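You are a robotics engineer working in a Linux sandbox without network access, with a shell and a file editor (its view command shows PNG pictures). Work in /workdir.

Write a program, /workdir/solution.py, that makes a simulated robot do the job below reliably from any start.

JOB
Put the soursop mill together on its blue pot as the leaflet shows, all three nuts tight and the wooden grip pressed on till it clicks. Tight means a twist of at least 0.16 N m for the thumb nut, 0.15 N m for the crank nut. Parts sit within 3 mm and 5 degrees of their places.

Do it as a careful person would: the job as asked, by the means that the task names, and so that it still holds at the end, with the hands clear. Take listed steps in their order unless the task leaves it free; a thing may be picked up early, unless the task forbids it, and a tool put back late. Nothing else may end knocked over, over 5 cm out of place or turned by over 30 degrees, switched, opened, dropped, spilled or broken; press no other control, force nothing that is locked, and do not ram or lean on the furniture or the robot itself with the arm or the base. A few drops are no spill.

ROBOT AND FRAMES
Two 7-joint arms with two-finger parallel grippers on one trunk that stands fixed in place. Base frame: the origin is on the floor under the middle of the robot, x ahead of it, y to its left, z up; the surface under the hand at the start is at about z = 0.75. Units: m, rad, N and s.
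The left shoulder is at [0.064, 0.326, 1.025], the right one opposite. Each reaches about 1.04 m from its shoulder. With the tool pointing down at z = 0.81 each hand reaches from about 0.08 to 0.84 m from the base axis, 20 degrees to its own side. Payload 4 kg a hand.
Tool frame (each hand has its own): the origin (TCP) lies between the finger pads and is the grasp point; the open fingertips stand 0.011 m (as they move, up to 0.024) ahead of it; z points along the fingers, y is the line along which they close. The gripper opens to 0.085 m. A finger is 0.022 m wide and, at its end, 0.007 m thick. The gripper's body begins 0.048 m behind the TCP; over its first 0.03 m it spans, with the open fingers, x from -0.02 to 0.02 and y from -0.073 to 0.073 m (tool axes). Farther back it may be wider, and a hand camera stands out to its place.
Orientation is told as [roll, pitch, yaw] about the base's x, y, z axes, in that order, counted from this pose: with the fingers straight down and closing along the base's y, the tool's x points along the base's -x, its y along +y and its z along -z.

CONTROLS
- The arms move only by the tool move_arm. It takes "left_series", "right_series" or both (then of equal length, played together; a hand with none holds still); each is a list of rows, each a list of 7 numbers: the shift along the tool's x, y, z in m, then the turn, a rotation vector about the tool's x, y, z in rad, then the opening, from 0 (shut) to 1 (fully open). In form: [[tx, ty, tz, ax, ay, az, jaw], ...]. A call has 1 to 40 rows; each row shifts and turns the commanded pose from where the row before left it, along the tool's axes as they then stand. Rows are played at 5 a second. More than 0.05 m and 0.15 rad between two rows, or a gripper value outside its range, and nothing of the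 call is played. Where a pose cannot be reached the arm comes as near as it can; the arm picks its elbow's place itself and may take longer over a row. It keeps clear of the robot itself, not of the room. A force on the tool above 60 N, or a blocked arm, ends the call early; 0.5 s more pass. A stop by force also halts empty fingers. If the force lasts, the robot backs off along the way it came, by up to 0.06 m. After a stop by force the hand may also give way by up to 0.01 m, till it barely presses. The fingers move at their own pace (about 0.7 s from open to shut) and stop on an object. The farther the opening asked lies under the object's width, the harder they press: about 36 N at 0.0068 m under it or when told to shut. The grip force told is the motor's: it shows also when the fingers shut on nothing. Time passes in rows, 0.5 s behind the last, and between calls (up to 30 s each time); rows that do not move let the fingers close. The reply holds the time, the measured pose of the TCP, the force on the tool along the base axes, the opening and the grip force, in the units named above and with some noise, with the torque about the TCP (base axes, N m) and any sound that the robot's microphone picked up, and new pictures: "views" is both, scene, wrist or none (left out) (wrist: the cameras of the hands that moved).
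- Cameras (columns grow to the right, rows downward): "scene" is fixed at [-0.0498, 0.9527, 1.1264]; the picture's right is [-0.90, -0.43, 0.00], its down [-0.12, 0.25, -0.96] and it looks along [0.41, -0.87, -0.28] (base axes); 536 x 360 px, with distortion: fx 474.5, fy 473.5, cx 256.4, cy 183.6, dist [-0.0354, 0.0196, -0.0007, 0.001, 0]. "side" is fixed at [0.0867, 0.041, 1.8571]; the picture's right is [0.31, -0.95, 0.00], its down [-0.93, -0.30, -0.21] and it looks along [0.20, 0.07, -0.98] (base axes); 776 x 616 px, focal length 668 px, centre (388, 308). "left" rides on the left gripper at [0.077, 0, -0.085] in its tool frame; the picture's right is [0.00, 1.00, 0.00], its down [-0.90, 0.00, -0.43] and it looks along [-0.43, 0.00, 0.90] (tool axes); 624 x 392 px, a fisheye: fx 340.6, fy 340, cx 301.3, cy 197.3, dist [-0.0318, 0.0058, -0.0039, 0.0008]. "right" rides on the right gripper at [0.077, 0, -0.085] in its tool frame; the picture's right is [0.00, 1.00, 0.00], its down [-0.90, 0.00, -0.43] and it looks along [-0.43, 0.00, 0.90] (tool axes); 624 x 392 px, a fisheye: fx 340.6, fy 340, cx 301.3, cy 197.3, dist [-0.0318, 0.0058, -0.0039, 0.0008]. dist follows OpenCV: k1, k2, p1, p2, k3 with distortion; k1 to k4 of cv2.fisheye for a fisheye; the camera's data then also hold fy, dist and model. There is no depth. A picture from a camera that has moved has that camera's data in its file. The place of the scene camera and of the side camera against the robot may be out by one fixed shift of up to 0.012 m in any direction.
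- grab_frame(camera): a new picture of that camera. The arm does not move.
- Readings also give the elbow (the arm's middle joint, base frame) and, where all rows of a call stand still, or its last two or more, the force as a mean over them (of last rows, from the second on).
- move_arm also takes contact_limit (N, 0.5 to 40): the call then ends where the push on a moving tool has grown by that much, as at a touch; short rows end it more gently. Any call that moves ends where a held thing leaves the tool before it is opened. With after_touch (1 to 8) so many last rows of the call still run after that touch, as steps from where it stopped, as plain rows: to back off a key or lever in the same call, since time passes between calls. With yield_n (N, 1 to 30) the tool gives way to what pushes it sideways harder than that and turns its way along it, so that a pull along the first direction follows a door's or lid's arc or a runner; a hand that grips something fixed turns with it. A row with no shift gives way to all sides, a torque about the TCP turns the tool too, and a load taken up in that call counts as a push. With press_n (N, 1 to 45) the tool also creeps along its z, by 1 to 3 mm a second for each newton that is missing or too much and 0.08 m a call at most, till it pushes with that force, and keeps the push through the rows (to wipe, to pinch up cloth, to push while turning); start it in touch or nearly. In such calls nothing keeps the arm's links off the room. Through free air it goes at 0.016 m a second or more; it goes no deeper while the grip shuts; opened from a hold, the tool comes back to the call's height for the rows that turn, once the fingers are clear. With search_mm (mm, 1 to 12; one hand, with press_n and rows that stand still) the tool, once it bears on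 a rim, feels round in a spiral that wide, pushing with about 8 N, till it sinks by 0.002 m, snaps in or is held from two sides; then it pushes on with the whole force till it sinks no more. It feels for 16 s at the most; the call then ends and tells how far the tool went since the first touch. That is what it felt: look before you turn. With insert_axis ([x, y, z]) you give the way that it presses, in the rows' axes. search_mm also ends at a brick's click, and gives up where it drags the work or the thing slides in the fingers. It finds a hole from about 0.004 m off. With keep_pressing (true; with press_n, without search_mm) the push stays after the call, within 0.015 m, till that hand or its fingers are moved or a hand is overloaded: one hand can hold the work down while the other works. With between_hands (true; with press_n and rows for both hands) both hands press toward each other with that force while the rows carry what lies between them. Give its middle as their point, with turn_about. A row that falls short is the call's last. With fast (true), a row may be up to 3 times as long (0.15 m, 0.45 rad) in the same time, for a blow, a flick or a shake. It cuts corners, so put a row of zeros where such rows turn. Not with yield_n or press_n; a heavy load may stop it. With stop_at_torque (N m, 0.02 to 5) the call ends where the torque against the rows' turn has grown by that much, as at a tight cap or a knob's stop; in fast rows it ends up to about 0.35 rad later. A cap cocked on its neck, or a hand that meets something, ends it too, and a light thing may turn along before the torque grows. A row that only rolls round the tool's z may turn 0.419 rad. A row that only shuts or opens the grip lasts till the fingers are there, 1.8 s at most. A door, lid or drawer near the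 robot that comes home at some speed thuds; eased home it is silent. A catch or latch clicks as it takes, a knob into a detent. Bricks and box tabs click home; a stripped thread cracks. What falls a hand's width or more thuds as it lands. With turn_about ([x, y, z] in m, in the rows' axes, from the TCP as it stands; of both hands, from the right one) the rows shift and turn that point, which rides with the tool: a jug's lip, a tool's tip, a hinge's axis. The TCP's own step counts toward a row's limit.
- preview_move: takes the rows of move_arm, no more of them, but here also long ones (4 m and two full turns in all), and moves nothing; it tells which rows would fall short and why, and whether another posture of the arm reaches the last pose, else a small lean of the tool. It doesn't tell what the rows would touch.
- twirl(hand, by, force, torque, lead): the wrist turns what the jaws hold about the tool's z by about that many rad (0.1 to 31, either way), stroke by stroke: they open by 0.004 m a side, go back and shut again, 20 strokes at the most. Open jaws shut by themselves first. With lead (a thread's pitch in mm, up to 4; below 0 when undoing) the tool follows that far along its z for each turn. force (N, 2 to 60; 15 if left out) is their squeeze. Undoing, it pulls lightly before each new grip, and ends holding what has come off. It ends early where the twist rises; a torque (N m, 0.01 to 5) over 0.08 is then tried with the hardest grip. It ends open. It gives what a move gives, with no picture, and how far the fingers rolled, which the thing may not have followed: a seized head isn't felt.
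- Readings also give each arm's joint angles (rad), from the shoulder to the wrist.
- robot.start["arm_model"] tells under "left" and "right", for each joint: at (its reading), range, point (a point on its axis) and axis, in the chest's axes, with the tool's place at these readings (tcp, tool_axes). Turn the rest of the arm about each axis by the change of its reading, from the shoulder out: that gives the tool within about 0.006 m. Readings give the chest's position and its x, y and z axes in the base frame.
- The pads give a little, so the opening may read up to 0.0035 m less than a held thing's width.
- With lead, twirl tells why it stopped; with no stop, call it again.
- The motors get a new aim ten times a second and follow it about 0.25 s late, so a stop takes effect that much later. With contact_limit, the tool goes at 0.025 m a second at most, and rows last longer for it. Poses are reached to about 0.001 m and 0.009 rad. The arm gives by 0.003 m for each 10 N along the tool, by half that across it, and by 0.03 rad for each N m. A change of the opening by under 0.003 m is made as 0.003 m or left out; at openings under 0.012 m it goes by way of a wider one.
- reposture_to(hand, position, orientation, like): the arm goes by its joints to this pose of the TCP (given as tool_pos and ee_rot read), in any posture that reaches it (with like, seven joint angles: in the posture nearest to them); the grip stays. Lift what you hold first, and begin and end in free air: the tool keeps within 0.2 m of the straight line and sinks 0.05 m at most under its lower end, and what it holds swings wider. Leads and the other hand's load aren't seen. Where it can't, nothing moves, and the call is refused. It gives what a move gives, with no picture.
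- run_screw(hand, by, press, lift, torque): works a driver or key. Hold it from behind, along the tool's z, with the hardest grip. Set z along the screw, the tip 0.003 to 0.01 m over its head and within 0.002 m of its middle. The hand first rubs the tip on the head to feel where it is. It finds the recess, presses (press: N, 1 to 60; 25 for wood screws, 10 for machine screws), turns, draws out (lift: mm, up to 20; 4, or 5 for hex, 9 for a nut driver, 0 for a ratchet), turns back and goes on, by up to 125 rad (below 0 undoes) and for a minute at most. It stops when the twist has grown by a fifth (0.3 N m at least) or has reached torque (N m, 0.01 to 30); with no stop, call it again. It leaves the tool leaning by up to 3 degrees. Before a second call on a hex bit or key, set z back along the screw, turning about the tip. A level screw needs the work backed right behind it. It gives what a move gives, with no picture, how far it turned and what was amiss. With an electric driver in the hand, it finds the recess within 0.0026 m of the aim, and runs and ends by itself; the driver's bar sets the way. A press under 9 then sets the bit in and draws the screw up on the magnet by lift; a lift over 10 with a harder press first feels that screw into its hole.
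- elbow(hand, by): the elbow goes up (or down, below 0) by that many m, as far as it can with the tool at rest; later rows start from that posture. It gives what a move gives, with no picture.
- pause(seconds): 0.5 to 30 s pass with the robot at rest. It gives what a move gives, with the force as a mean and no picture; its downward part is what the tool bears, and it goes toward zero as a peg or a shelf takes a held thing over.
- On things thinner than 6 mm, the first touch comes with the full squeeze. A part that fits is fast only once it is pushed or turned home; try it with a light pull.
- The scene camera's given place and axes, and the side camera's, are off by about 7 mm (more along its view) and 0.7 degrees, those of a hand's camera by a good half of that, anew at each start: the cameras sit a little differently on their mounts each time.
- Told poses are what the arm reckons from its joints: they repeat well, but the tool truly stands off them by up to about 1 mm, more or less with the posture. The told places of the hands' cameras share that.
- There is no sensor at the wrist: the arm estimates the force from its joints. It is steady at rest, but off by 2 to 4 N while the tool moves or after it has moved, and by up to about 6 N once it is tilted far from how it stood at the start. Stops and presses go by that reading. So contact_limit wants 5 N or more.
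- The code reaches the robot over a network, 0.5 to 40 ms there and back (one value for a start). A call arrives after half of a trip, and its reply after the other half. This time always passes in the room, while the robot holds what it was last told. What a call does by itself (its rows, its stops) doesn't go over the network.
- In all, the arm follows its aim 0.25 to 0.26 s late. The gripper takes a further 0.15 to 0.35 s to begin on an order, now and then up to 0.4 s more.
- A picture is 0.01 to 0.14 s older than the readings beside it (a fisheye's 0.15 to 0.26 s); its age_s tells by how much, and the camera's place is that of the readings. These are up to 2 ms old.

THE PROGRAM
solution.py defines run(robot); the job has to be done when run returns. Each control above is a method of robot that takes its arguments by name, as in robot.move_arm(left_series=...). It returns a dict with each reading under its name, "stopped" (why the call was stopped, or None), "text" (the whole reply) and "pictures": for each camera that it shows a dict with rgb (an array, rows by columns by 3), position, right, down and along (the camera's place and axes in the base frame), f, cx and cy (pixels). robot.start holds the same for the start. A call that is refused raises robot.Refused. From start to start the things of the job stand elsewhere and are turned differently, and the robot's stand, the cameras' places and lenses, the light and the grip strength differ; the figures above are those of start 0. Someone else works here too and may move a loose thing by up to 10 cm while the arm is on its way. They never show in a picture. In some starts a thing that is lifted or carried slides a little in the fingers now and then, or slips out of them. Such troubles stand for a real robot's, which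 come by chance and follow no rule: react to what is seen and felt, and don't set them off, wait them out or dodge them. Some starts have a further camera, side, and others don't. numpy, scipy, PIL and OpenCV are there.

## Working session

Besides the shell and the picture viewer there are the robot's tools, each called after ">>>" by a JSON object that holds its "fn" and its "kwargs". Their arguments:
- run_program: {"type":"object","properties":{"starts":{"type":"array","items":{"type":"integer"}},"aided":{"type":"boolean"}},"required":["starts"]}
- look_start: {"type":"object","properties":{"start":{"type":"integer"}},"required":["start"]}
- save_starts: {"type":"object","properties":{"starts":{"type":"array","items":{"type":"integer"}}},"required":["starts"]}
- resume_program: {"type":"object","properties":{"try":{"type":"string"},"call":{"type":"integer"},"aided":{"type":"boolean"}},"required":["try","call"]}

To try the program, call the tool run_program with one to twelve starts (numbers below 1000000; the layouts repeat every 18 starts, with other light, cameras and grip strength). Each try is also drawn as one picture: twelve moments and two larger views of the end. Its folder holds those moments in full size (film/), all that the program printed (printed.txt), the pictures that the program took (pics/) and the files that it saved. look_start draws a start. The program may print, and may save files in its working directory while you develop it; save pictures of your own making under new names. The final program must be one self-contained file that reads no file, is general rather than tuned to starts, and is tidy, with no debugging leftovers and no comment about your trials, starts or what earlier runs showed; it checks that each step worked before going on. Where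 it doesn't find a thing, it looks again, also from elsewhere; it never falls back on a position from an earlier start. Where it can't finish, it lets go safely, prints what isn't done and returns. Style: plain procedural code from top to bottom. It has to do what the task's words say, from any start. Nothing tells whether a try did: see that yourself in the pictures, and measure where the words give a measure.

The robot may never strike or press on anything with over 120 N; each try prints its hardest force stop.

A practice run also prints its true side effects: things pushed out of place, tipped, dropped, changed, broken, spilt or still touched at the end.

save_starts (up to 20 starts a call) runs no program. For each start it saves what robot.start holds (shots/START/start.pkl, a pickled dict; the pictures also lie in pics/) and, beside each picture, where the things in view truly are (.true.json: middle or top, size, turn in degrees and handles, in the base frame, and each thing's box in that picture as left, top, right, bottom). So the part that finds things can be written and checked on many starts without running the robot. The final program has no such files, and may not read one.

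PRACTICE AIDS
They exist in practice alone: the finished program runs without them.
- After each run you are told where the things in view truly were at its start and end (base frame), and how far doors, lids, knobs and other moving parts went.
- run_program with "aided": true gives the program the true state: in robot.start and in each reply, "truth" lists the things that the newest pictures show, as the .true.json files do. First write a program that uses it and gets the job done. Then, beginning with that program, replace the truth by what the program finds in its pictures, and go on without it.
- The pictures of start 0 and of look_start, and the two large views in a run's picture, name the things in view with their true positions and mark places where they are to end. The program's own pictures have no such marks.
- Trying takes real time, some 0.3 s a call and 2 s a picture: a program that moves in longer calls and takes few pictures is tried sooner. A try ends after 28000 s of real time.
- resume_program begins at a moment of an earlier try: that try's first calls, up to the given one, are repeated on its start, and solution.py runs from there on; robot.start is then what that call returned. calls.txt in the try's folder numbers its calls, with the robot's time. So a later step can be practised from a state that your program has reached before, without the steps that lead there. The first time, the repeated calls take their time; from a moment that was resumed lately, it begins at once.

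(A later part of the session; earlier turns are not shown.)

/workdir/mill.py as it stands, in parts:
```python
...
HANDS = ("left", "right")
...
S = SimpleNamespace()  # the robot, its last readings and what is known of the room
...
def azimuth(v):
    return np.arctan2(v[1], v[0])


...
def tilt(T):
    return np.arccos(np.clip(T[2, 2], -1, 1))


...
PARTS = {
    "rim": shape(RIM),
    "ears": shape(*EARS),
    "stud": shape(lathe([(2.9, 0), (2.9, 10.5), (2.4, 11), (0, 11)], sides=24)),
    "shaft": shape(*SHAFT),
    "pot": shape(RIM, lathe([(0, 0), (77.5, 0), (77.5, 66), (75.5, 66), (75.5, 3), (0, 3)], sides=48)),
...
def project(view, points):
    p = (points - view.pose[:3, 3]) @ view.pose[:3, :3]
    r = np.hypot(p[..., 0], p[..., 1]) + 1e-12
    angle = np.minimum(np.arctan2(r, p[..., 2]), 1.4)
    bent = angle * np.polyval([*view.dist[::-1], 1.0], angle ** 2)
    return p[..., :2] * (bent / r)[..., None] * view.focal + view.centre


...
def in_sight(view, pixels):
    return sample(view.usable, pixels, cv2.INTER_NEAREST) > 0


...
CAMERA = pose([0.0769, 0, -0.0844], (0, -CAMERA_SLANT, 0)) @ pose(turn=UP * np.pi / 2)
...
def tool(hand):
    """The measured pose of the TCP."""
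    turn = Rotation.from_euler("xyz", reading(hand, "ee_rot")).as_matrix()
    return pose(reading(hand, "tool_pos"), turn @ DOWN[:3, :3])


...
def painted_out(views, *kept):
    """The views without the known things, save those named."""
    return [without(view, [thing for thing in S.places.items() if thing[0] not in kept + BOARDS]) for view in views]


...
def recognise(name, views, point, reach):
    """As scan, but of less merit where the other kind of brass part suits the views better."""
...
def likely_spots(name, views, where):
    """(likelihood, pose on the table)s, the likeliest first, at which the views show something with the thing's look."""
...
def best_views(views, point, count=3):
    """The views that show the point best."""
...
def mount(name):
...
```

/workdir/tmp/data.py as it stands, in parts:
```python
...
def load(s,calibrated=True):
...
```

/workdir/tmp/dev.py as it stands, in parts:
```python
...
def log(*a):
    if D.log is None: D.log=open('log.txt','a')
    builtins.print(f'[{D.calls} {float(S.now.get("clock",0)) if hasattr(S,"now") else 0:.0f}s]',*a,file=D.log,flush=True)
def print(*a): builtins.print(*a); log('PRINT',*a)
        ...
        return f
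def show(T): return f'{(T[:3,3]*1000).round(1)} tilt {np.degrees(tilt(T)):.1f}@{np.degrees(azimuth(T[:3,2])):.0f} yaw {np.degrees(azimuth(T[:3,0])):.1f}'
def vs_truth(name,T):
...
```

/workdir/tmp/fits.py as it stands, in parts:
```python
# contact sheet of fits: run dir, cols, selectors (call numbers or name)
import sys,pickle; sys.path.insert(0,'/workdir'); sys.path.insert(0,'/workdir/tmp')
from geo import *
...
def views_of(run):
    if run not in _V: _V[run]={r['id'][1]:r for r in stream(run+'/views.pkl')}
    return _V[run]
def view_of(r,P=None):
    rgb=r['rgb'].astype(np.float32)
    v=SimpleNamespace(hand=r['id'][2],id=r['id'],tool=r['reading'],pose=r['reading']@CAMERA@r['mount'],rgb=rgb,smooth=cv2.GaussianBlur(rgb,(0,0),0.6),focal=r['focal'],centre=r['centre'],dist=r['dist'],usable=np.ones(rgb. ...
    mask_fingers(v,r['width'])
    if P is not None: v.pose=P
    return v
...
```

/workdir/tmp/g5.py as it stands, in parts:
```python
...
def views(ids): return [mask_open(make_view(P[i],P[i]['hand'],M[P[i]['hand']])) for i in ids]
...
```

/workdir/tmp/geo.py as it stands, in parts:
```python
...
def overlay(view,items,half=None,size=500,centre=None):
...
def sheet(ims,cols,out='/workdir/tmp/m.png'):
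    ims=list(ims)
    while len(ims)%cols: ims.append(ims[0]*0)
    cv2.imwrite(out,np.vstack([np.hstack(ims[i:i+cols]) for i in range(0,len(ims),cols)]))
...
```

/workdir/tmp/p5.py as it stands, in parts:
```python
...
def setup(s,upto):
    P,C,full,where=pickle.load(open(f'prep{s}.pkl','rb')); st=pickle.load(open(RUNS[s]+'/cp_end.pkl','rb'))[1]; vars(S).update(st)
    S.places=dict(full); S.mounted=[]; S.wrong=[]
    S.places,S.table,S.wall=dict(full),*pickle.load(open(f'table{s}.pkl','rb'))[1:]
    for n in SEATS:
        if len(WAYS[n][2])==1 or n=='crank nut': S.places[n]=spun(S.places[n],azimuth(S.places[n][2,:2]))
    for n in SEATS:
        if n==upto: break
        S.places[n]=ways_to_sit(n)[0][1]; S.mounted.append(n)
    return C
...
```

```bash
cd /workdir && cat > tmp/lg.sh <<'E'
# lg.sh run from to  -> log + trace lines of these calls
d=$(ls -d /workdir/runs/$1*|head -1)
( awk -v a=$2 -v b=$3 '{c=substr($1,2)+0; if(c>=a&&c<=b){$1="";$2=""; print c".5",$0}}' $d/log.txt | sed 's/stopped in row/row/; s/the force on the tool changed by as much.*/TOUCH/' | cut -c1-${W:-200}
[ -z "$4" ] && awk -v a=$2 -v b=$3 '$1>=a&&$1<=b&&$3!="pause"&&$3!="grab_frame"' $d/trace.txt | sed 's/  */ /g; s/\[ /[/g; s/move_arm/mv/; s/stopped in row/row/' | cut -c1-150 ) | sort -s -n -k1,1
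E
sh tmp/lg.sh 016_start18 383 411
```

```text
383 693.8 mv left 3 [463.3 287.8 787.5] [0. 0. -172.57] F[-0.1 -0.9 0.5] T[0.01 0.12 -0.06] w25.7 
384 694.9 mv left 3 [463.5 287.8 797. ] [0. 0. -172.57] F[0.6 -0.2 -0.7] T[-0.1 0.39 -0.12] w25.7 
385 696.2 mv left 4 [462.7 287.8 837.2] [0. 0. -172.57] F[0.6 -0.9 -3.2] T[-0.11 0.19 0.11] w25.7 
387.5   fit first thumb nut [387] [-1.9 -0.4 31.6] tilt 178.6@10 yaw 104.9 d [-1.7 -0.4 2. ] m [0.6]
387.5   taken pinch 25.7 now 25.7 off plan [-1.92 -0.36 1.88]
388 698.7 mv left 3 [462.7 288.3 897. ] [0. 0. -172.57] F[-1.6 0.4 -2.8] T[-0.21 -0.08 -0.08] w25.7 
390 704.9 reposture_to left 0 [522.6 191.8 938.1] [1.26 -0.11 -94.31] F[-1.6 0.8 -0.3] T[-0.22 -0.03 0.05] w25.7 
393 715.5 reposture_to left 0 [522.6 191.3 938. ] [-1.2 0.4 93.68] F[-0.1 0.1 0.1] T[-0.01 0.17 -0.04] w25.7 
396 719.8 mv left 13 [522.6 191.4 937.6] [0.4 1.72 179.91] F[-1.5 1. -1.7] T[-0.32 0. -0.02] w25.7 
398.5   fit first thumb nut [398] [-2. -0.5 31.7] tilt 178.5@11 yaw 105.0 d [-0.1 -0.1 0.1] m [0.52]
398.5   fit hopper [392, 395, 398] [478.2 114.1 800.8] tilt 0.2@177 yaw 59.8 d [ 1.6 0.3 -0.1] m [0.32 0.44 0.37] TRUE-ME [-1.1 -0.1 -1.1] tilt 0 yaw -120.0
398.5   fit stud [392, 395, 398] [523.2 191.9 872.2] tilt 0.0@-73 yaw 59.8 d [ 0. 0.1 -0.2] m [0.6 0.55 0.67]
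399 722.1 mv left 2 [524.1 191.6 918. ] [-0.11 1.38 179.79] F[-0.7 0.1 -0.9] T[-0.11 0.02 0.01] w25.7 
401 725.5 mv left 14 [524.7 192. 911.4] [-0.06 1.49 179.79] F[-1.8 -0.9 0. ] T[-0.12 -0.05 -0.1 ] w25.7 6 row 9 (left hand): the force 
401.5   move_arm {'contact_limit': 6} | row 9 (left hand): TOUCH
401.5   lower first thumb nut short 7.6 [523.6 192.4] F [-1.8 -0.9 0. ]
402 727.1 mv left 3 [524.9 192. 911.6] [-0.06 1.49 179.79] F[-1.9 -0.9 -0.3] T[-0.08 -0.04 -0.08] w37.1 
403 728.8 mv left 6 [524.1 191.6 894.5] [0.4 0. 179.91] F[-1.7 -0.4 6.8] T[-0.16 0.18 0.02] w37.4 
405 790.1 twirl left 0 [524.5 192.4 896.2] [0. 0. 141.58] F[-0.5 -0.4 -1. ] T[-0.1 0.01 -0.04] w37.4 
405.5   twirl {'hand': 'left', 'by': 15, 'lead': 1.0, 'torque': 0.1} | | fingers rolled: 6.842 / strokes: 8
405.5   twirled (6.842, False) [524.5 192.4 896.2] tilt 0.0@-38 yaw 141.6
406 790.9 mv left 1 [524.7 191.8 894.9] [0.17 0.23 141.46] F[-2.2 0.8 9.8] T[-0.31 0.33 -0.11] w37.8 
407.5   PRINT first thumb nut: the left hand fell short of [0.52 0.19 0.89]
409 794.9 mv left 3 [524.6 192.1 895. ] [0.4 0.11 141.58] F[-0.3 -0.4 0.1] T[-0.21 0.04 -0.09] w47.6 
410 796.8 mv left 7 [523.9 192.3 949.8] [0. 0.4 141.58] F[-0.9 -0.4 -1.1] T[-0.1 0. -0.05] w47.6 
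411.5   CHECKPOINT 411_first_thumb_nut real 1297
```

```bash
cd /workdir && sh tmp/lg.sh 016_start22 283 290; echo; sh tmp/lg.sh 016_start22 537 544; echo; sh tmp/lg.sh 016_start31 383 386; echo;  sh tmp/lg.sh 016_start31 439 453
```

```text
283 501.3 mv right 3 [307.6 -410.2 780.3] [-7.22 -12.89 111.61] F[-0.6 -0.7 1.7] T[-0.18 0.04 0.02] w23.0 
284 502.4 mv right 3 [307.4 -409.4 790.3] [-7.22 -12.89 111.61] F[-0.8 1.1 -0.4] T[-0.01 -0.09 -0.19] w23.0 
285 503.8 mv right 4 [308.1 -409.5 830.8] [-7.22 -12.89 111.61] F[-0.5 1.4 -0.1] T[-0.15 0.06 -0.23] w23.0 
287.5   fit bush [287] [-1.8 0.4 26.4] tilt 164.6@-1 yaw -164.6 d [-0. 0.4 0.5] m [0.56]
287.5   taken pinch 23.0 now 23.0 off plan [-0.63 0. -0.07]
287.5   set_down right bush
288 507.0 mv right 10 [427.2 -291.9 834.4] [-5.1 8.59 154.41] F[0. -0.7 1.9] T[-0.09 0.14 -0.03] w0.0 row 7 (right hand): the held 
288.5   move_arm {} | row 7 (right hand): the held thing left the tool; the commanded pose is now the measured one |
288.5   PRINT bush: the right hand met something: row 7 (right hand): the held thing left the tool; the commanded pose is now the measured one
290.5   CHECKPOINT 290_bush real 807

537 1132.4 mv left 6 [416.3 508.7 779. ] [-0.4 -0.06 -174.69] F[-0.3 0.5 -0.3] T[-0.12 -0.07 0.14] w44.6 8 
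538 1134.1 mv left 3 [415.8 508.5 778.3] [-0.29 -0.11 -174.69] F[-0.6 0.4 -0.2] T[-0.11 -0.12 0.14] w25.9 
539 1135.7 mv left 3 [416.2 507.5 789.5] [-0.4 -0.11 -174.75] F[-0.4 0.7 0.4] T[0.14 0.04 0.2 ] w0.0 row 3 (left hand): the held t
539.5   move_arm {} | row 3 (left hand): the held thing left the tool; the commanded pose is now the measured one |
540 1136.9 mv left 3 [416.2 508.4 829.5] [0.11 0.11 -174.69] F[-1.5 0.6 -0.3] T[-0.03 -0.18 -0.01] w0.0 
542.5   PRINT second thumb nut: the second thumb nut slipped out of the fingers
544.5   CHECKPOINT 544_second_thumb_nut real 1773

383 699.0 mv right 3 [319.5 -191.3 792.8] [0. -0.23 92.99] F[-1.5 1. 1.3] T[-0.08 -0.01 0.16] w24.0 
384 700.2 mv right 3 [320.1 -190.6 802.9] [0. -0.23 92.99] F[-1.6 0.4 -1.3] T[-0.12 -0.09 -0.21] w24.0 
385 701.1 mv right 4 [319.8 -191.1 836.9] [0. -0.23 92.99] F[-1.6 0.3 -0.5] T[-0.01 -0.15 -0.09] w0.0 row 3 (right hand): the held 
385.5   move_arm {} | row 3 (right hand): the held thing left the tool; the commanded pose is now the measured one |
385.5   PRINT bar: the right hand met something: row 3 (right hand): the held thing left the tool; the commanded pose is now the measured one

439 780.4 mv right 3 [320.3 -190.7 793.5] [0. 0. 92.7] F[-2. 0.7 1. ] T[-0.17 -0.24 -0.07] w24.0 
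440 781.5 mv right 3 [319.6 -191.1 803.7] [0. 0. 92.7] F[-2.3 0.4 0.4] T[-0.02 -0.31 -0.09] w24.0 
441 782.9 mv right 4 [319.7 -191.3 843.8] [0. 0. 92.7] F[-1.5 -0.5 -0.5] T[-0.09 0.05 -0.02] w24.0 
443.5   fit bar [443] [-0.5 0.5 26.4] tilt 179.5@-61 yaw -179.8 d [-0.5 0.5 0.9] m [0.69]
443.5   taken pinch 24.0 now 24.0 off plan [0. 0. 0.34]
444 785.4 mv right 3 [319.7 -191.3 903.5] [0. 0. 92.7] F[-2.2 -0.1 -1.6] T[0.05 -0.3 -0.01] w24.0 
446 790.4 reposture_to right 0 [420. 169.9 960.8] [-0.11 -0.23 155.67] F[-1. -0.5 -1.1] T[-0.14 -0.06 -0.22] w24.0 
449 801.0 reposture_to right 0 [425.7 167.5 961.1] [0.11 -0.23 -32.31] F[-0.7 -0.4 -0.6] T[-0.08 0.03 -0.04] w24.0 
452 803.8 mv right 13 [416.4 152.6 961. ] [0.11 0. -70.07] F[-0.9 -0.5 1.4] T[0.14 -0.03 0.06] w0.0 row 6 (right hand): the held 
452.5   move_arm {} | row 6 (right hand): the held thing left the tool; the commanded pose is now the measured one |
452.5   PRINT bar: the right hand met something: row 6 (right hand): the held thing left the tool; the commanded pose is now the measured one
```

```bash
cd /workdir && cat > tmp/tr.py <<'E'
# truth changes over a run: python3 tmp/tr.py RUN [name filter] [min mm]
import sys,glob,pickle,numpy as np
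def stream(f):
    with open(f,'rb') as h:
        while True:
            try: yield pickle.load(h)
            except EOFError: return
for run in sorted(glob.glob('/workdir/runs/'+sys.argv[1]+'*')):
  last={}; print(run[14:],end=': ')
  for r in stream(run+'/views.pkl'):
    seen={}
    for t in r['truth'] or []:
        n=t['name']
        if 'board' in n or (len(sys.argv)>2 and not any(k in n for k in sys.argv[2].split(','))): continue
        if r['held'] and r['held'][0].split()[-1] in n: continue
        c=np.array(t['centre']); L=last.setdefault(n,[])
        if L and min(np.linalg.norm(c-p) for p in L)>float(sys.argv[3] if len(sys.argv)>3 else 4)/1000: print(f"{r['id'][1]} {n.split()[-1]} {(c*1000).astype(int)} t{t['tilt']}",end=' | '); L.append(c)
        elif not L: L.append(c)
  print()
E
python3 tmp/tr.py 016_start22 grip,bush,thumb; python3 tmp/tr.py 016_start31 bar,sieve,grip; python3 tmp/tr.py 016_start21 grip;python3 tmp/tr.py 016_start35 grip; sh tmp/lg.sh 016_start22 596 636 x | cut -c1-170
```

```text
016_start22: 5 nut [310 420 766] t0 | 182 grip [ 365 -460   13] t85 | 295 bush [ 398 -319  763] t0 | 366 bush [493  30 861] t1 | 480 nut [434 -38 880] t0 | 524 nut [416 508 758] t0 | 549 nut [417 521 758] t0 | 628 nut [578 180 758] t0 | 
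016_start31: 123 disc [405 400 768] t0 | 213 disc [405 133 814] t0 | 242 grip [ 376 -174  771] t85 | 459 bar [429 158 869] t0 | 
016_start21: 
016_start35: 231 grip [ 609 -347  771] t85 | 
600.5   fit second thumb nut [600] [-1.5 -0.1 31.3] tilt 179.4@149 yaw 120.3 d [-1.1 -0.1 1.7] m [0.57]
600.5   taken pinch 25.6 now 25.6 off plan [-0.35 0. -0.2 ]
609.5   fit second thumb nut [609] [-1.1 -0.1 30.9] tilt 178.7@166 yaw 120.3 d [-0.8 -0.1 1.3] m [0.54]
609.5   fit hopper [603, 606, 609] [491.9 30.5 800.2] tilt 0.1@-160 yaw -124.1 d [0.4 0.2 0.1] m [0.22 0.39 0.33] TRUE-ME [ 0.2 -0.5 -0.4] tilt 0 yaw -130.0
609.5   fit stud [603, 606, 609] [542.8 104.5 871.8] tilt 0.0@-60 yaw -124.1 d [ 0.7 -0.4 0. ] m [0.1 0.04 0.24]
612.5   move_arm {'contact_limit': 6} | row 7 (left hand): TOUCH
612.5   lower second thumb nut short 10.6 [542.9 104.6] F [-1. 0.4 -0.1]
616.5   move_arm {'contact_limit': 6} | row 10 (left hand): TOUCH
616.5   lower second thumb nut short 5.8 [542.2 104.9] F [-0.8 0.7 0.1]
617.5   twirl {'hand': 'left', 'by': 15, 'lead': 1.0, 'torque': 0.1} | the grip shut on nothing | heard: thud / fingers rolled: 3.84 / strokes: 2 / stopped: the grip shut
617.5   twirled (3.84, True) [542.5 106. 906.5] tilt 0.3@58 yaw 136.2
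620.5   twirl {'hand': 'left', 'by': 0.4, 'lead': 1.0, 'torque': 0.28} | the jaws are shut, and hold nothing | fingers rolled: 0.0 / strokes: 0 / stopped: the jaws are sh
620.5   twirled (0.0, True) [542.5 106. 906.5] tilt 0.3@58 yaw 136.2
634.5   fit hopper [628, 631, 634] [492.2 30.3 800.2] tilt 0.1@-156 yaw -123.1 d [ 0.3 -0.2 0. ] m [0.4 0.35 0.32] TRUE-ME [-0.1 -0.3 -0.5] tilt 0 yaw -131.0
634.5   fit second thumb nut [628, 631, 634] [543.7 106.6 869.5] tilt 0.9@39 yaw -0.0 d [ 1.3 0.8 -2.2] m [0.1 0.13 0.09] TRUE-ME [ 34.2 73.3 -119.5] tilt 0 yaw 82.0
634.5   sits second thumb nut False seat [542.4 105.8 871.8] tilt 0.0@0 yaw 0.0
634.5   PRINT second thumb nut: the second thumb nut does not sit as it should
636.5   CHECKPOINT 636_second_thumb_nut real 1973
```

```bash
cd /workdir && python3 tmp/tr.py 016_start22 grip 0.5; python3 tmp/tr.py 014_start22 grip 0.5; python3 tmp/tr.py 016_start31 grip 1.5;  W=260 sh tmp/lg.sh 016_start19 576 589; echo;  W=230 sh tmp/lg.sh 016_start35 266 296 x; echo; sh tmp/lg.sh 016_start22 812 821
```

```text
016_start22: 182 grip [ 365 -460   13] t85 | 187 grip [ 365 -459   13] t85 | 
014_start22: 
016_start31: 242 grip [ 376 -174  771] t85 | 
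576 1398.9 mv right 2 [336.7 -88.1 857.4] [0.23 -44.98 -95.68] F[0.9 -0.7 -1.8] T[-0.17 -0.03 -0.13] w8.0 
577.5   REFUSED reposture_to it found no way there; nothing moved
578 1401.0 mv right 2 [337. -87.9 886.6] [0.23 -44.98 -95.57] F[1.7 -1.6 -1.6] T[0. 0.08 -0.42] w8.0 
579.5   REFUSED reposture_to it found no way there; nothing moved
580 1403.2 mv right 2 [337. -87.5 927.7] [0.23 -44.98 -95.74] F[0.5 -1.4 -2.2] T[0.02 -0.1 -0.15] w8.0 
582 1413.4 reposture_to right 0 [279. 135.8 927. ] [0. 44.69 144.33] F[0.4 -1.8 -1.1] T[0.04 -0.08 0.26] w8.0 
583 1414.4 mv right 4 [279. 135.2 896. ] [-0.29 45.21 144.1 ] F[-0.3 -0.9 0.6] T[0.14 0.1 0.42] w8.0 
583.5   move_arm {} | | right hand out of reach, approached as far as the arm can: row 2 (row 2: the arm would meet the other arm; short by 0.026 m and 0.0 rad)
584.5   PRINT crank: the right hand fell short of [0.28 0.14 0.84]
587 1420.2 mv right 11 [279.4 135.4 989.3] [-0.4 45.09 144.1 ] F[-0.5 -1.4 -2.4] T[-0.25 -0.16 0.27] w8.0 
587.5   set_down right crank
588 1421.4 mv right 5 [278.3 141.8 902.2] [-0.34 45.21 144.1 ] F[0.9 -1.9 0.2] T[0.12 0.29 0.4 ] w8.0 
588.5   move_arm {} | | right hand out of reach, approached as far as the arm can: row 3 (row 3: the arm would meet the other arm; short by 0.025 m and 0.0 rad)
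589.5   PRINT Stopped, as the right hand fell short of [0.28 0.15 0.84]. Not done: crank, crank nut, grip.

266.5   recognise spring [260, 263, 266] 0.39 [ 585.4 -293.7 758. ] tilt 0.0@118 yaw -62.5 TRUE-ME [ 0.6 -0.3 0.2] tilt 0 yaw 4.0
266.5   recognise grip [260, 263, 266] 0.50 [ 587.7 -350.2 769.2] tilt 85.0@11 yaw -169.0 TRUE-ME [ 0.8 -0.7 -0. ] tilt 85 yaw 111.0
266.5   take right spring lean 15 tooltilt 15 cost 0.0 room 20
270.5   fit spring [270] [ 585.1 -294. 758. ] tilt 0.0@-33 yaw -62.5 d [-0.2 -0.2 -0. ] m [0.46] TRUE-ME [ 0.9 -0. 0.2] tilt 0 yaw 4.0
278.5   fit spring [278] [ 1.2 -0. 32.1] tilt 166.3@-180 yaw 60.5 d [-1.8 -0. 1.1] m [0.42]
278.5   taken pinch 17.3 now 17.3 off plan [-1.63 -0.05 0.56]
281.5   REFUSED reposture_to it found no way there; nothing moved
283.5   REFUSED reposture_to it found no way there; nothing moved
285.5   REFUSED reposture_to it found no way there; nothing moved
285.5   REFUSED reposture_to it found no way there; nothing moved
285.5   REFUSED reposture_to it found no way there; nothing moved
285.5   REFUSED reposture_to it found no way there; nothing moved
291.5   fit spring [291] [-0.5 0.1 35. ] tilt 165.0@-179 yaw 60.6 d [-1.7 0.1 2.9] m [0.48]
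291.5   fit hopper [281, 288, 291] [638.1 35.4 800.4] tilt 0.2@-147 yaw 60.6 d [ 0. 0.6 -0.1] m [0.42 0.39 0.48] TRUE-ME [ 0.1 -0.3 -0.6] tilt 0 yaw -119.0
291.5   fit shaft [281, 288, 291] [638.4 35.9 810. ] tilt 0.1@-88 yaw 60.8 d [ 0. -0.4 0.2] m [0.49 0.44 0.51]
294.5   move_arm {'contact_limit': 6} | row 7 (right hand): TOUCH
294.5   lower spring short 74.2 [638.3 36.2] F [-0.6 1.2 1.2]

812.5   CHECKPOINT 812_second_thumb_nut real 2266
813 1572.9 reposture_to left 0 [220.5 -279.1 817.7] [-0.17 11.57 94.08] F[-1.4 0. -1.5] T[-0.07 -0.18 -0.03] w85.3 
816 1577.2 mv left 13 [211.9 -300.1 820.7] [-0.11 -0.23 179.97] F[-0.3 -0.7 -0.2] T[0. 0.03 0.09] w85.3 
819 1583.8 reposture_to left 0 [221.8 -311. 821.4] [-0.23 0. -94.31] F[-0.4 0.7 -0.5] T[-0.05 -0.01 0. ] w85.3 
821.5   recognise second thumb nut [815, 818, 821] 0.18 [ 204.7 -310.7 759.8] tilt 92.3@-0 yaw -0.3 TRUE-ME [220.3 272.8 120.6] tilt 0 yaw 142.0
821.5   PRINT second thumb nut: no clear way for the left hand to [0.35 0.5 1.06]
```

```bash
cd /workdir && python3 - <<'E'
import sys; sys.path.insert(0,'tmp'); sys.argv=['','zzz']
from tr import *
for run in ('016_start22','014_start22'):
  for r in stream(f'runs/{run}/views.pkl'):
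    for t in r['truth'] or []:
        if 'grip' in t['name'] and r['id'][1]<200: print(r['id'][1],t['centre'],t['yaw'],end=' | ')
  print()
E
awk '$1>=30 && $1<=182 && $4=="right" && $3!="pause"' runs/016_start22/trace.txt | cut -c1-90 | sed 's/  */ /g'; ls runs/016_start22/film
```

```text
5 [0.27, -0.159, 0.771] 86.0 | 8 [0.27, -0.159, 0.771] 86.0 | 11 [0.27, -0.159, 0.771] 86.0 | 14 [0.27, -0.159, 0.771] 86.0 | 17 [0.27, -0.159, 0.771] 86.0 | 22 [0.27, -0.159, 0.771] 86.0 | 25 [0.27, -0.159, 0.771] 86.0 | 28 [0.27, -0.159, 0.771] 86.0 | 31 [0.27, -0.159, 0.771] 86.0 | 34 [0.27, -0.159, 0.771] 86.0 | 37 [0.27, -0.159, 0.771] 86.0 | 40 [0.27, -0.159, 0.771] 86.0 | 43 [0.27, -0.159, 0.771] 86.0 | 46 [0.27, -0.159, 0.771] 86.0 | 49 [0.27, -0.159, 0.771] 86.0 | 54 [0.27, -0.159, 0.771] 86.0 | 57 [0.27, -0.159, 0.771] 86.0 | 60 [0.27, -0.159, 0.771] 86.0 | 63 [0.27, -0.159, 0.771] 86.0 | 66 [0.27, -0.159, 0.771] 86.0 | 69 [0.27, -0.159, 0.771] 86.0 | 72 [0.27, -0.159, 0.771] 86.0 | 75 [0.27, -0.159, 0.771] 86.0 | 79 [0.27, -0.159, 0.771] 86.0 | 87 [0.27, -0.159, 0.771] 86.0 | 93 [0.27, -0.159, 0.771] 86.0 | 104 [0.27, -0.159, 0.771] 86.0 | 107 [0.27, -0.159, 0.771] 86.0 | 110 [0.27, -0.159, 0.771] 86.0 | 113 [0.27, -0.159, 0.771] 86.0 | 116 [0.27, -0.159, 0.771] 86.0 | 119 [0.27, -0.159, 0.771] 86.0 | 123 [0.27, -0.159, 0.771] 86.0 | 131 [0.27, -0.159, 0.771] 86.0 | 136 [0.27, -0.159, 0.771] 86.0 | 139 [0.27, -0.159, 0.771] 86.0 | 142 [0.27, -0.159, 0.771] 86.0 | 153 [0.27, -0.159, 0.771] 86.0 | 156 [0.27, -0.159, 0.771] 86.0 | 159 [0.27, -0.159, 0.771] 86.0 | 164 [0.27, -0.159, 0.771] 86.0 | 167 [0.27, -0.159, 0.771] 86.0 | 170 [0.27, -0.159, 0.771] 86.0 | 174 [0.27, -0.159, 0.771] 86.0 | 182 [0.365, -0.46, 0.013] -119.0 | 187 [0.365, -0.459, 0.013] -119.0 | 190 [0.365,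 -0.459, 0.013] -119.0 | 193 [0.365, -0.459, 0.013] -119.0 | 
7 [0.27, -0.159, 0.771] 86.0 | 10 [0.27, -0.159, 0.771] 86.0 | 13 [0.27, -0.159, 0.771] 86.0 | 16 [0.27, -0.159, 0.771] 86.0 | 19 [0.27, -0.159, 0.771] 86.0 | 22 [0.27, -0.159, 0.771] 86.0 | 25 [0.27, -0.159, 0.771] 86.0 | 28 [0.27, -0.159, 0.771] 86.0 | 31 [0.27, -0.159, 0.771] 86.0 | 34 [0.27, -0.159, 0.771] 86.0 | 37 [0.27, -0.159, 0.771] 86.0 | 40 [0.27, -0.159, 0.771] 86.0 | 43 [0.27, -0.159, 0.771] 86.0 | 46 [0.27, -0.159, 0.771] 86.0 | 52 [0.27, -0.159, 0.771] 86.0 | 55 [0.27, -0.159, 0.771] 86.0 | 58 [0.27, -0.159, 0.771] 86.0 | 61 [0.27, -0.159, 0.771] 86.0 | 64 [0.27, -0.159, 0.771] 86.0 | 67 [0.27, -0.159, 0.771] 86.0 | 70 [0.27, -0.159, 0.771] 86.0 | 73 [0.27, -0.159, 0.771] 86.0 | 76 [0.27, -0.159, 0.771] 86.0 | 81 [0.27, -0.159, 0.771] 86.0 | 84 [0.27, -0.159, 0.771] 86.0 | 87 [0.27, -0.159, 0.771] 86.0 | 90 [0.27, -0.159, 0.771] 86.0 | 93 [0.27, -0.159, 0.771] 86.0 | 96 [0.27, -0.159, 0.771] 86.0 | 99 [0.27, -0.159, 0.771] 86.0 | 102 [0.27, -0.159, 0.771] 86.0 | 105 [0.27, -0.159, 0.771] 86.0 | 108 [0.27, -0.159, 0.771] 86.0 | 111 [0.27, -0.159, 0.771] 86.0 | 114 [0.27, -0.159, 0.771] 86.0 | 117 [0.27, -0.159, 0.771] 86.0 | 120 [0.27, -0.159, 0.771] 86.0 | 123 [0.27, -0.159, 0.771] 86.0 | 126 [0.27, -0.159, 0.771] 86.0 | 129 [0.27, -0.159, 0.771] 86.0 | 132 [0.27, -0.159, 0.771] 86.0 | 
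32 47.9 move_arm right 7 [ 368.8 -70.7 1033. ] [ 0.11 17.02 -179.79] F[-0.2 1.7 1.2
35 53.3 move_arm right 14 [492.3 60.5 910.4] [ 0.23 20.4 90.13] F[-0.7 -1.3 0.6] T[-0.0
38 56.1 move_arm right 6 [491.2 2.9 909.1] [ 0. -14.73 89.9 ] F[1.6 0.7 1. ] T[-0.09
41 60.5 move_arm right 14 [508.4 35.4 911.8] [ 0.11 -4.53 -179.91] F[ 0.4 -0.7 -0.1] 
44 66.5 reposture_to right 0 [491.4 69.2 908.8] [ -0.11 -14.32 -90.18] F[-0.2 -0.1 0.3] 
47 69.5 move_arm right 6 [493.2 11. 911.6] [ 0.17 20.28 -89.67] F[ 0.8 1. -0.8] T[-0
50 74.8 move_arm right 14 [ 348.1 -360.8 1059.9] [ -0.29 0.11 179.79] F[0. 0.2 1.3] T[ 
162 289.4 move_arm right 13 [ 481.1 -303.3 905.8] [ 0.23 -0.23 94.02] F[-0.2 -1.1 1. ] T
165 293.6 move_arm right 13 [ 491. -293.8 906.4] [ 0.11 0. 179.91] F[-1. -0.5 -0.2
168 299.8 reposture_to right 0 [ 481.9 -284.1 906.1] [ 0.17 -0.11 -94.31] F[0.3 0.7 0.9
171 307.8 move_arm right 3 [ 482. -284. 906.1] [ 0.29 -0.11 -93.91] F[ 0.6 -0.7 0.7]
172 311.0 move_arm right 13 [ 481.5 -294.3 896.6] [ -0.4 -0.11 176.93] F[-0.3 0.5 1. 
175 313.0 move_arm right 2 [ 480.6 -295.5 863.4] [ 0.11 0. 176.41] F[0.4 0.7 2. ] T[
177 315.7 move_arm right 6 [ 481.1 -295. 841.3] [ 0.11 0. 176.41] F[0.1 0.1 0.6] T[
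178 317.4 move_arm right 3 [ 481.1 -294.9 841.3] [ 0.11 0. 176.41] F[-0.1 0.1 0.6]
179 318.6 move_arm right 3 [ 480.9 -295. 851.3] [ 0.11 0. 176.47] F[ 0.5 0.8 -1.5]
180 319.9 move_arm right 4 [ 481.3 -295.5 891.6] [ 0.11 0.11 176.41] F[ 0.2 -0.7 -0.7]
00_0s.png
01_39s.png
02_80s.png
03_170s.png
04_247s.png
05_358s.png
06_495s.png
07_702s.png
08_984s.png
09_1212s.png
10_1415s.png
11_1594s.png
```

```bash
cd /workdir && grep -n "stock" runs/016_start22/log.txt | cut -c1-220 | tail -4; cat > tmp/rp.py <<'E'
import sys; sys.path.insert(0,'/workdir/tmp')
from fits import *
import mill,time
from mill import *
def show(T): return f'{(T[:3,3]*1000).round(1)} tilt {np.degrees(tilt(T)):.1f}@{np.degrees(azimuth(T[:3,2])):.0f} yaw {np.degrees(azimuth(T[:3,0])):.1f}'
def replay(run,ids,state=None):
    run=glob.glob('/workdir/runs/'+run+'*')[0]; R=views_of(run)
    vars(S).update(pickle.load(open(run+'/cp_end.pkl','rb'))[1])
    r=R[state or ids[-1]]; S.places=dict(r['places']); S.mounted=list(r['mounted']); S.mount[r['id'][2]]=r['mount']; S.wrong=[]; S.held={h:None for h in HANDS}
    V=[view_of(R[i]) for i in ids]
    for v in V: v.pose=v.tool@CAMERA@S.mount[v.hand]
    return V,R
E
cd tmp; cat > q1.py <<'E'
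from rp import *
V,R=replay('016_start22',[])  if 0 else (None,None)
import re
l=[l for l in open('/workdir/runs/016_start22/log.txt') if '] stock' in l][-4]; ids=eval(re.search(r'stock (\[.*?\])',l)[1])
V,R=replay('016_start22',ids); n='second thumb nut'; S.places.pop(n,None); W=painted_out(V)
for sc,p in likely_spots(n,W,S.table)[:6]: print(round(sc,2),p[:2,3])
pt=np.array([.578,.18,.758]); ims=[]
for v in W:
    px=project(v,pt[None]); print(v.id[1],px.round(),in_sight(v,px))
b=best_views(W,pt); r=recognise(n,b,pt,0.012); print(r[0],show(r[1]))
for v in b: v.rgb=v.rgb*(0.6+0.4*v.usable[...,None])
sheet([overlay(v,[(PARTS[n],r[1])],size=400) for v in b],3)
E
python3 q1.py
```

```text
159:[679 1347s] stock [650, 653, 656, 659, 662, 667, 670, 673, 676, 679] {'second thumb nut': [220, 400, 764, 61], 'crank': [560, -122, 773, 0], 'crank nut': [449, -130, 767, 0], 'grip': [579, 180, 771, 0]}
161:[722 1421s] stock [693, 696, 699, 702, 705, 710, 713, 716, 719, 722] {'second thumb nut': [219, 273, 768, 118], 'crank': [560, -122, 773, 0], 'crank nut': [449, -130, 767, 0], 'grip': [579, 180, 771, 0]}
163:[767 1490s] stock [738, 741, 744, 747, 750, 755, 758, 761, 764, 767] {'second thumb nut': [220, 430, 764, 60], 'crank': [560, -122, 773, 0], 'crank nut': [449, -130, 767, 0], 'grip': [579, 180, 771, 0]}
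165:[810 1557s] stock [781, 784, 787, 790, 793, 798, 801, 804, 807, 810] {'second thumb nut': [222, -300, 767, 60], 'crank': [560, -122, 773, 0], 'crank nut': [449, -130, 767, 0], 'grip': [579, 180, 771, 0]}
1.0 [0.578 0.18 ]
650 [[ 6. 61.]] [False]
653 [[  2. 195.]] [ True]
656 [[ 77. 194.]] [ True]
659 [[192. 177.]] [ True]
662 [[114.  31.]] [False]
667 [[478.  27.]] [ True]
670 [[481. 199.]] [ True]
673 [[343. 199.]] [ True]
676 [[188. 183.]] [ True]
679 [[290.  12.]] [ True]
0.7490377265639048 [576.8 185.4 750.6] tilt 19.8@-72 yaw 107.7
```

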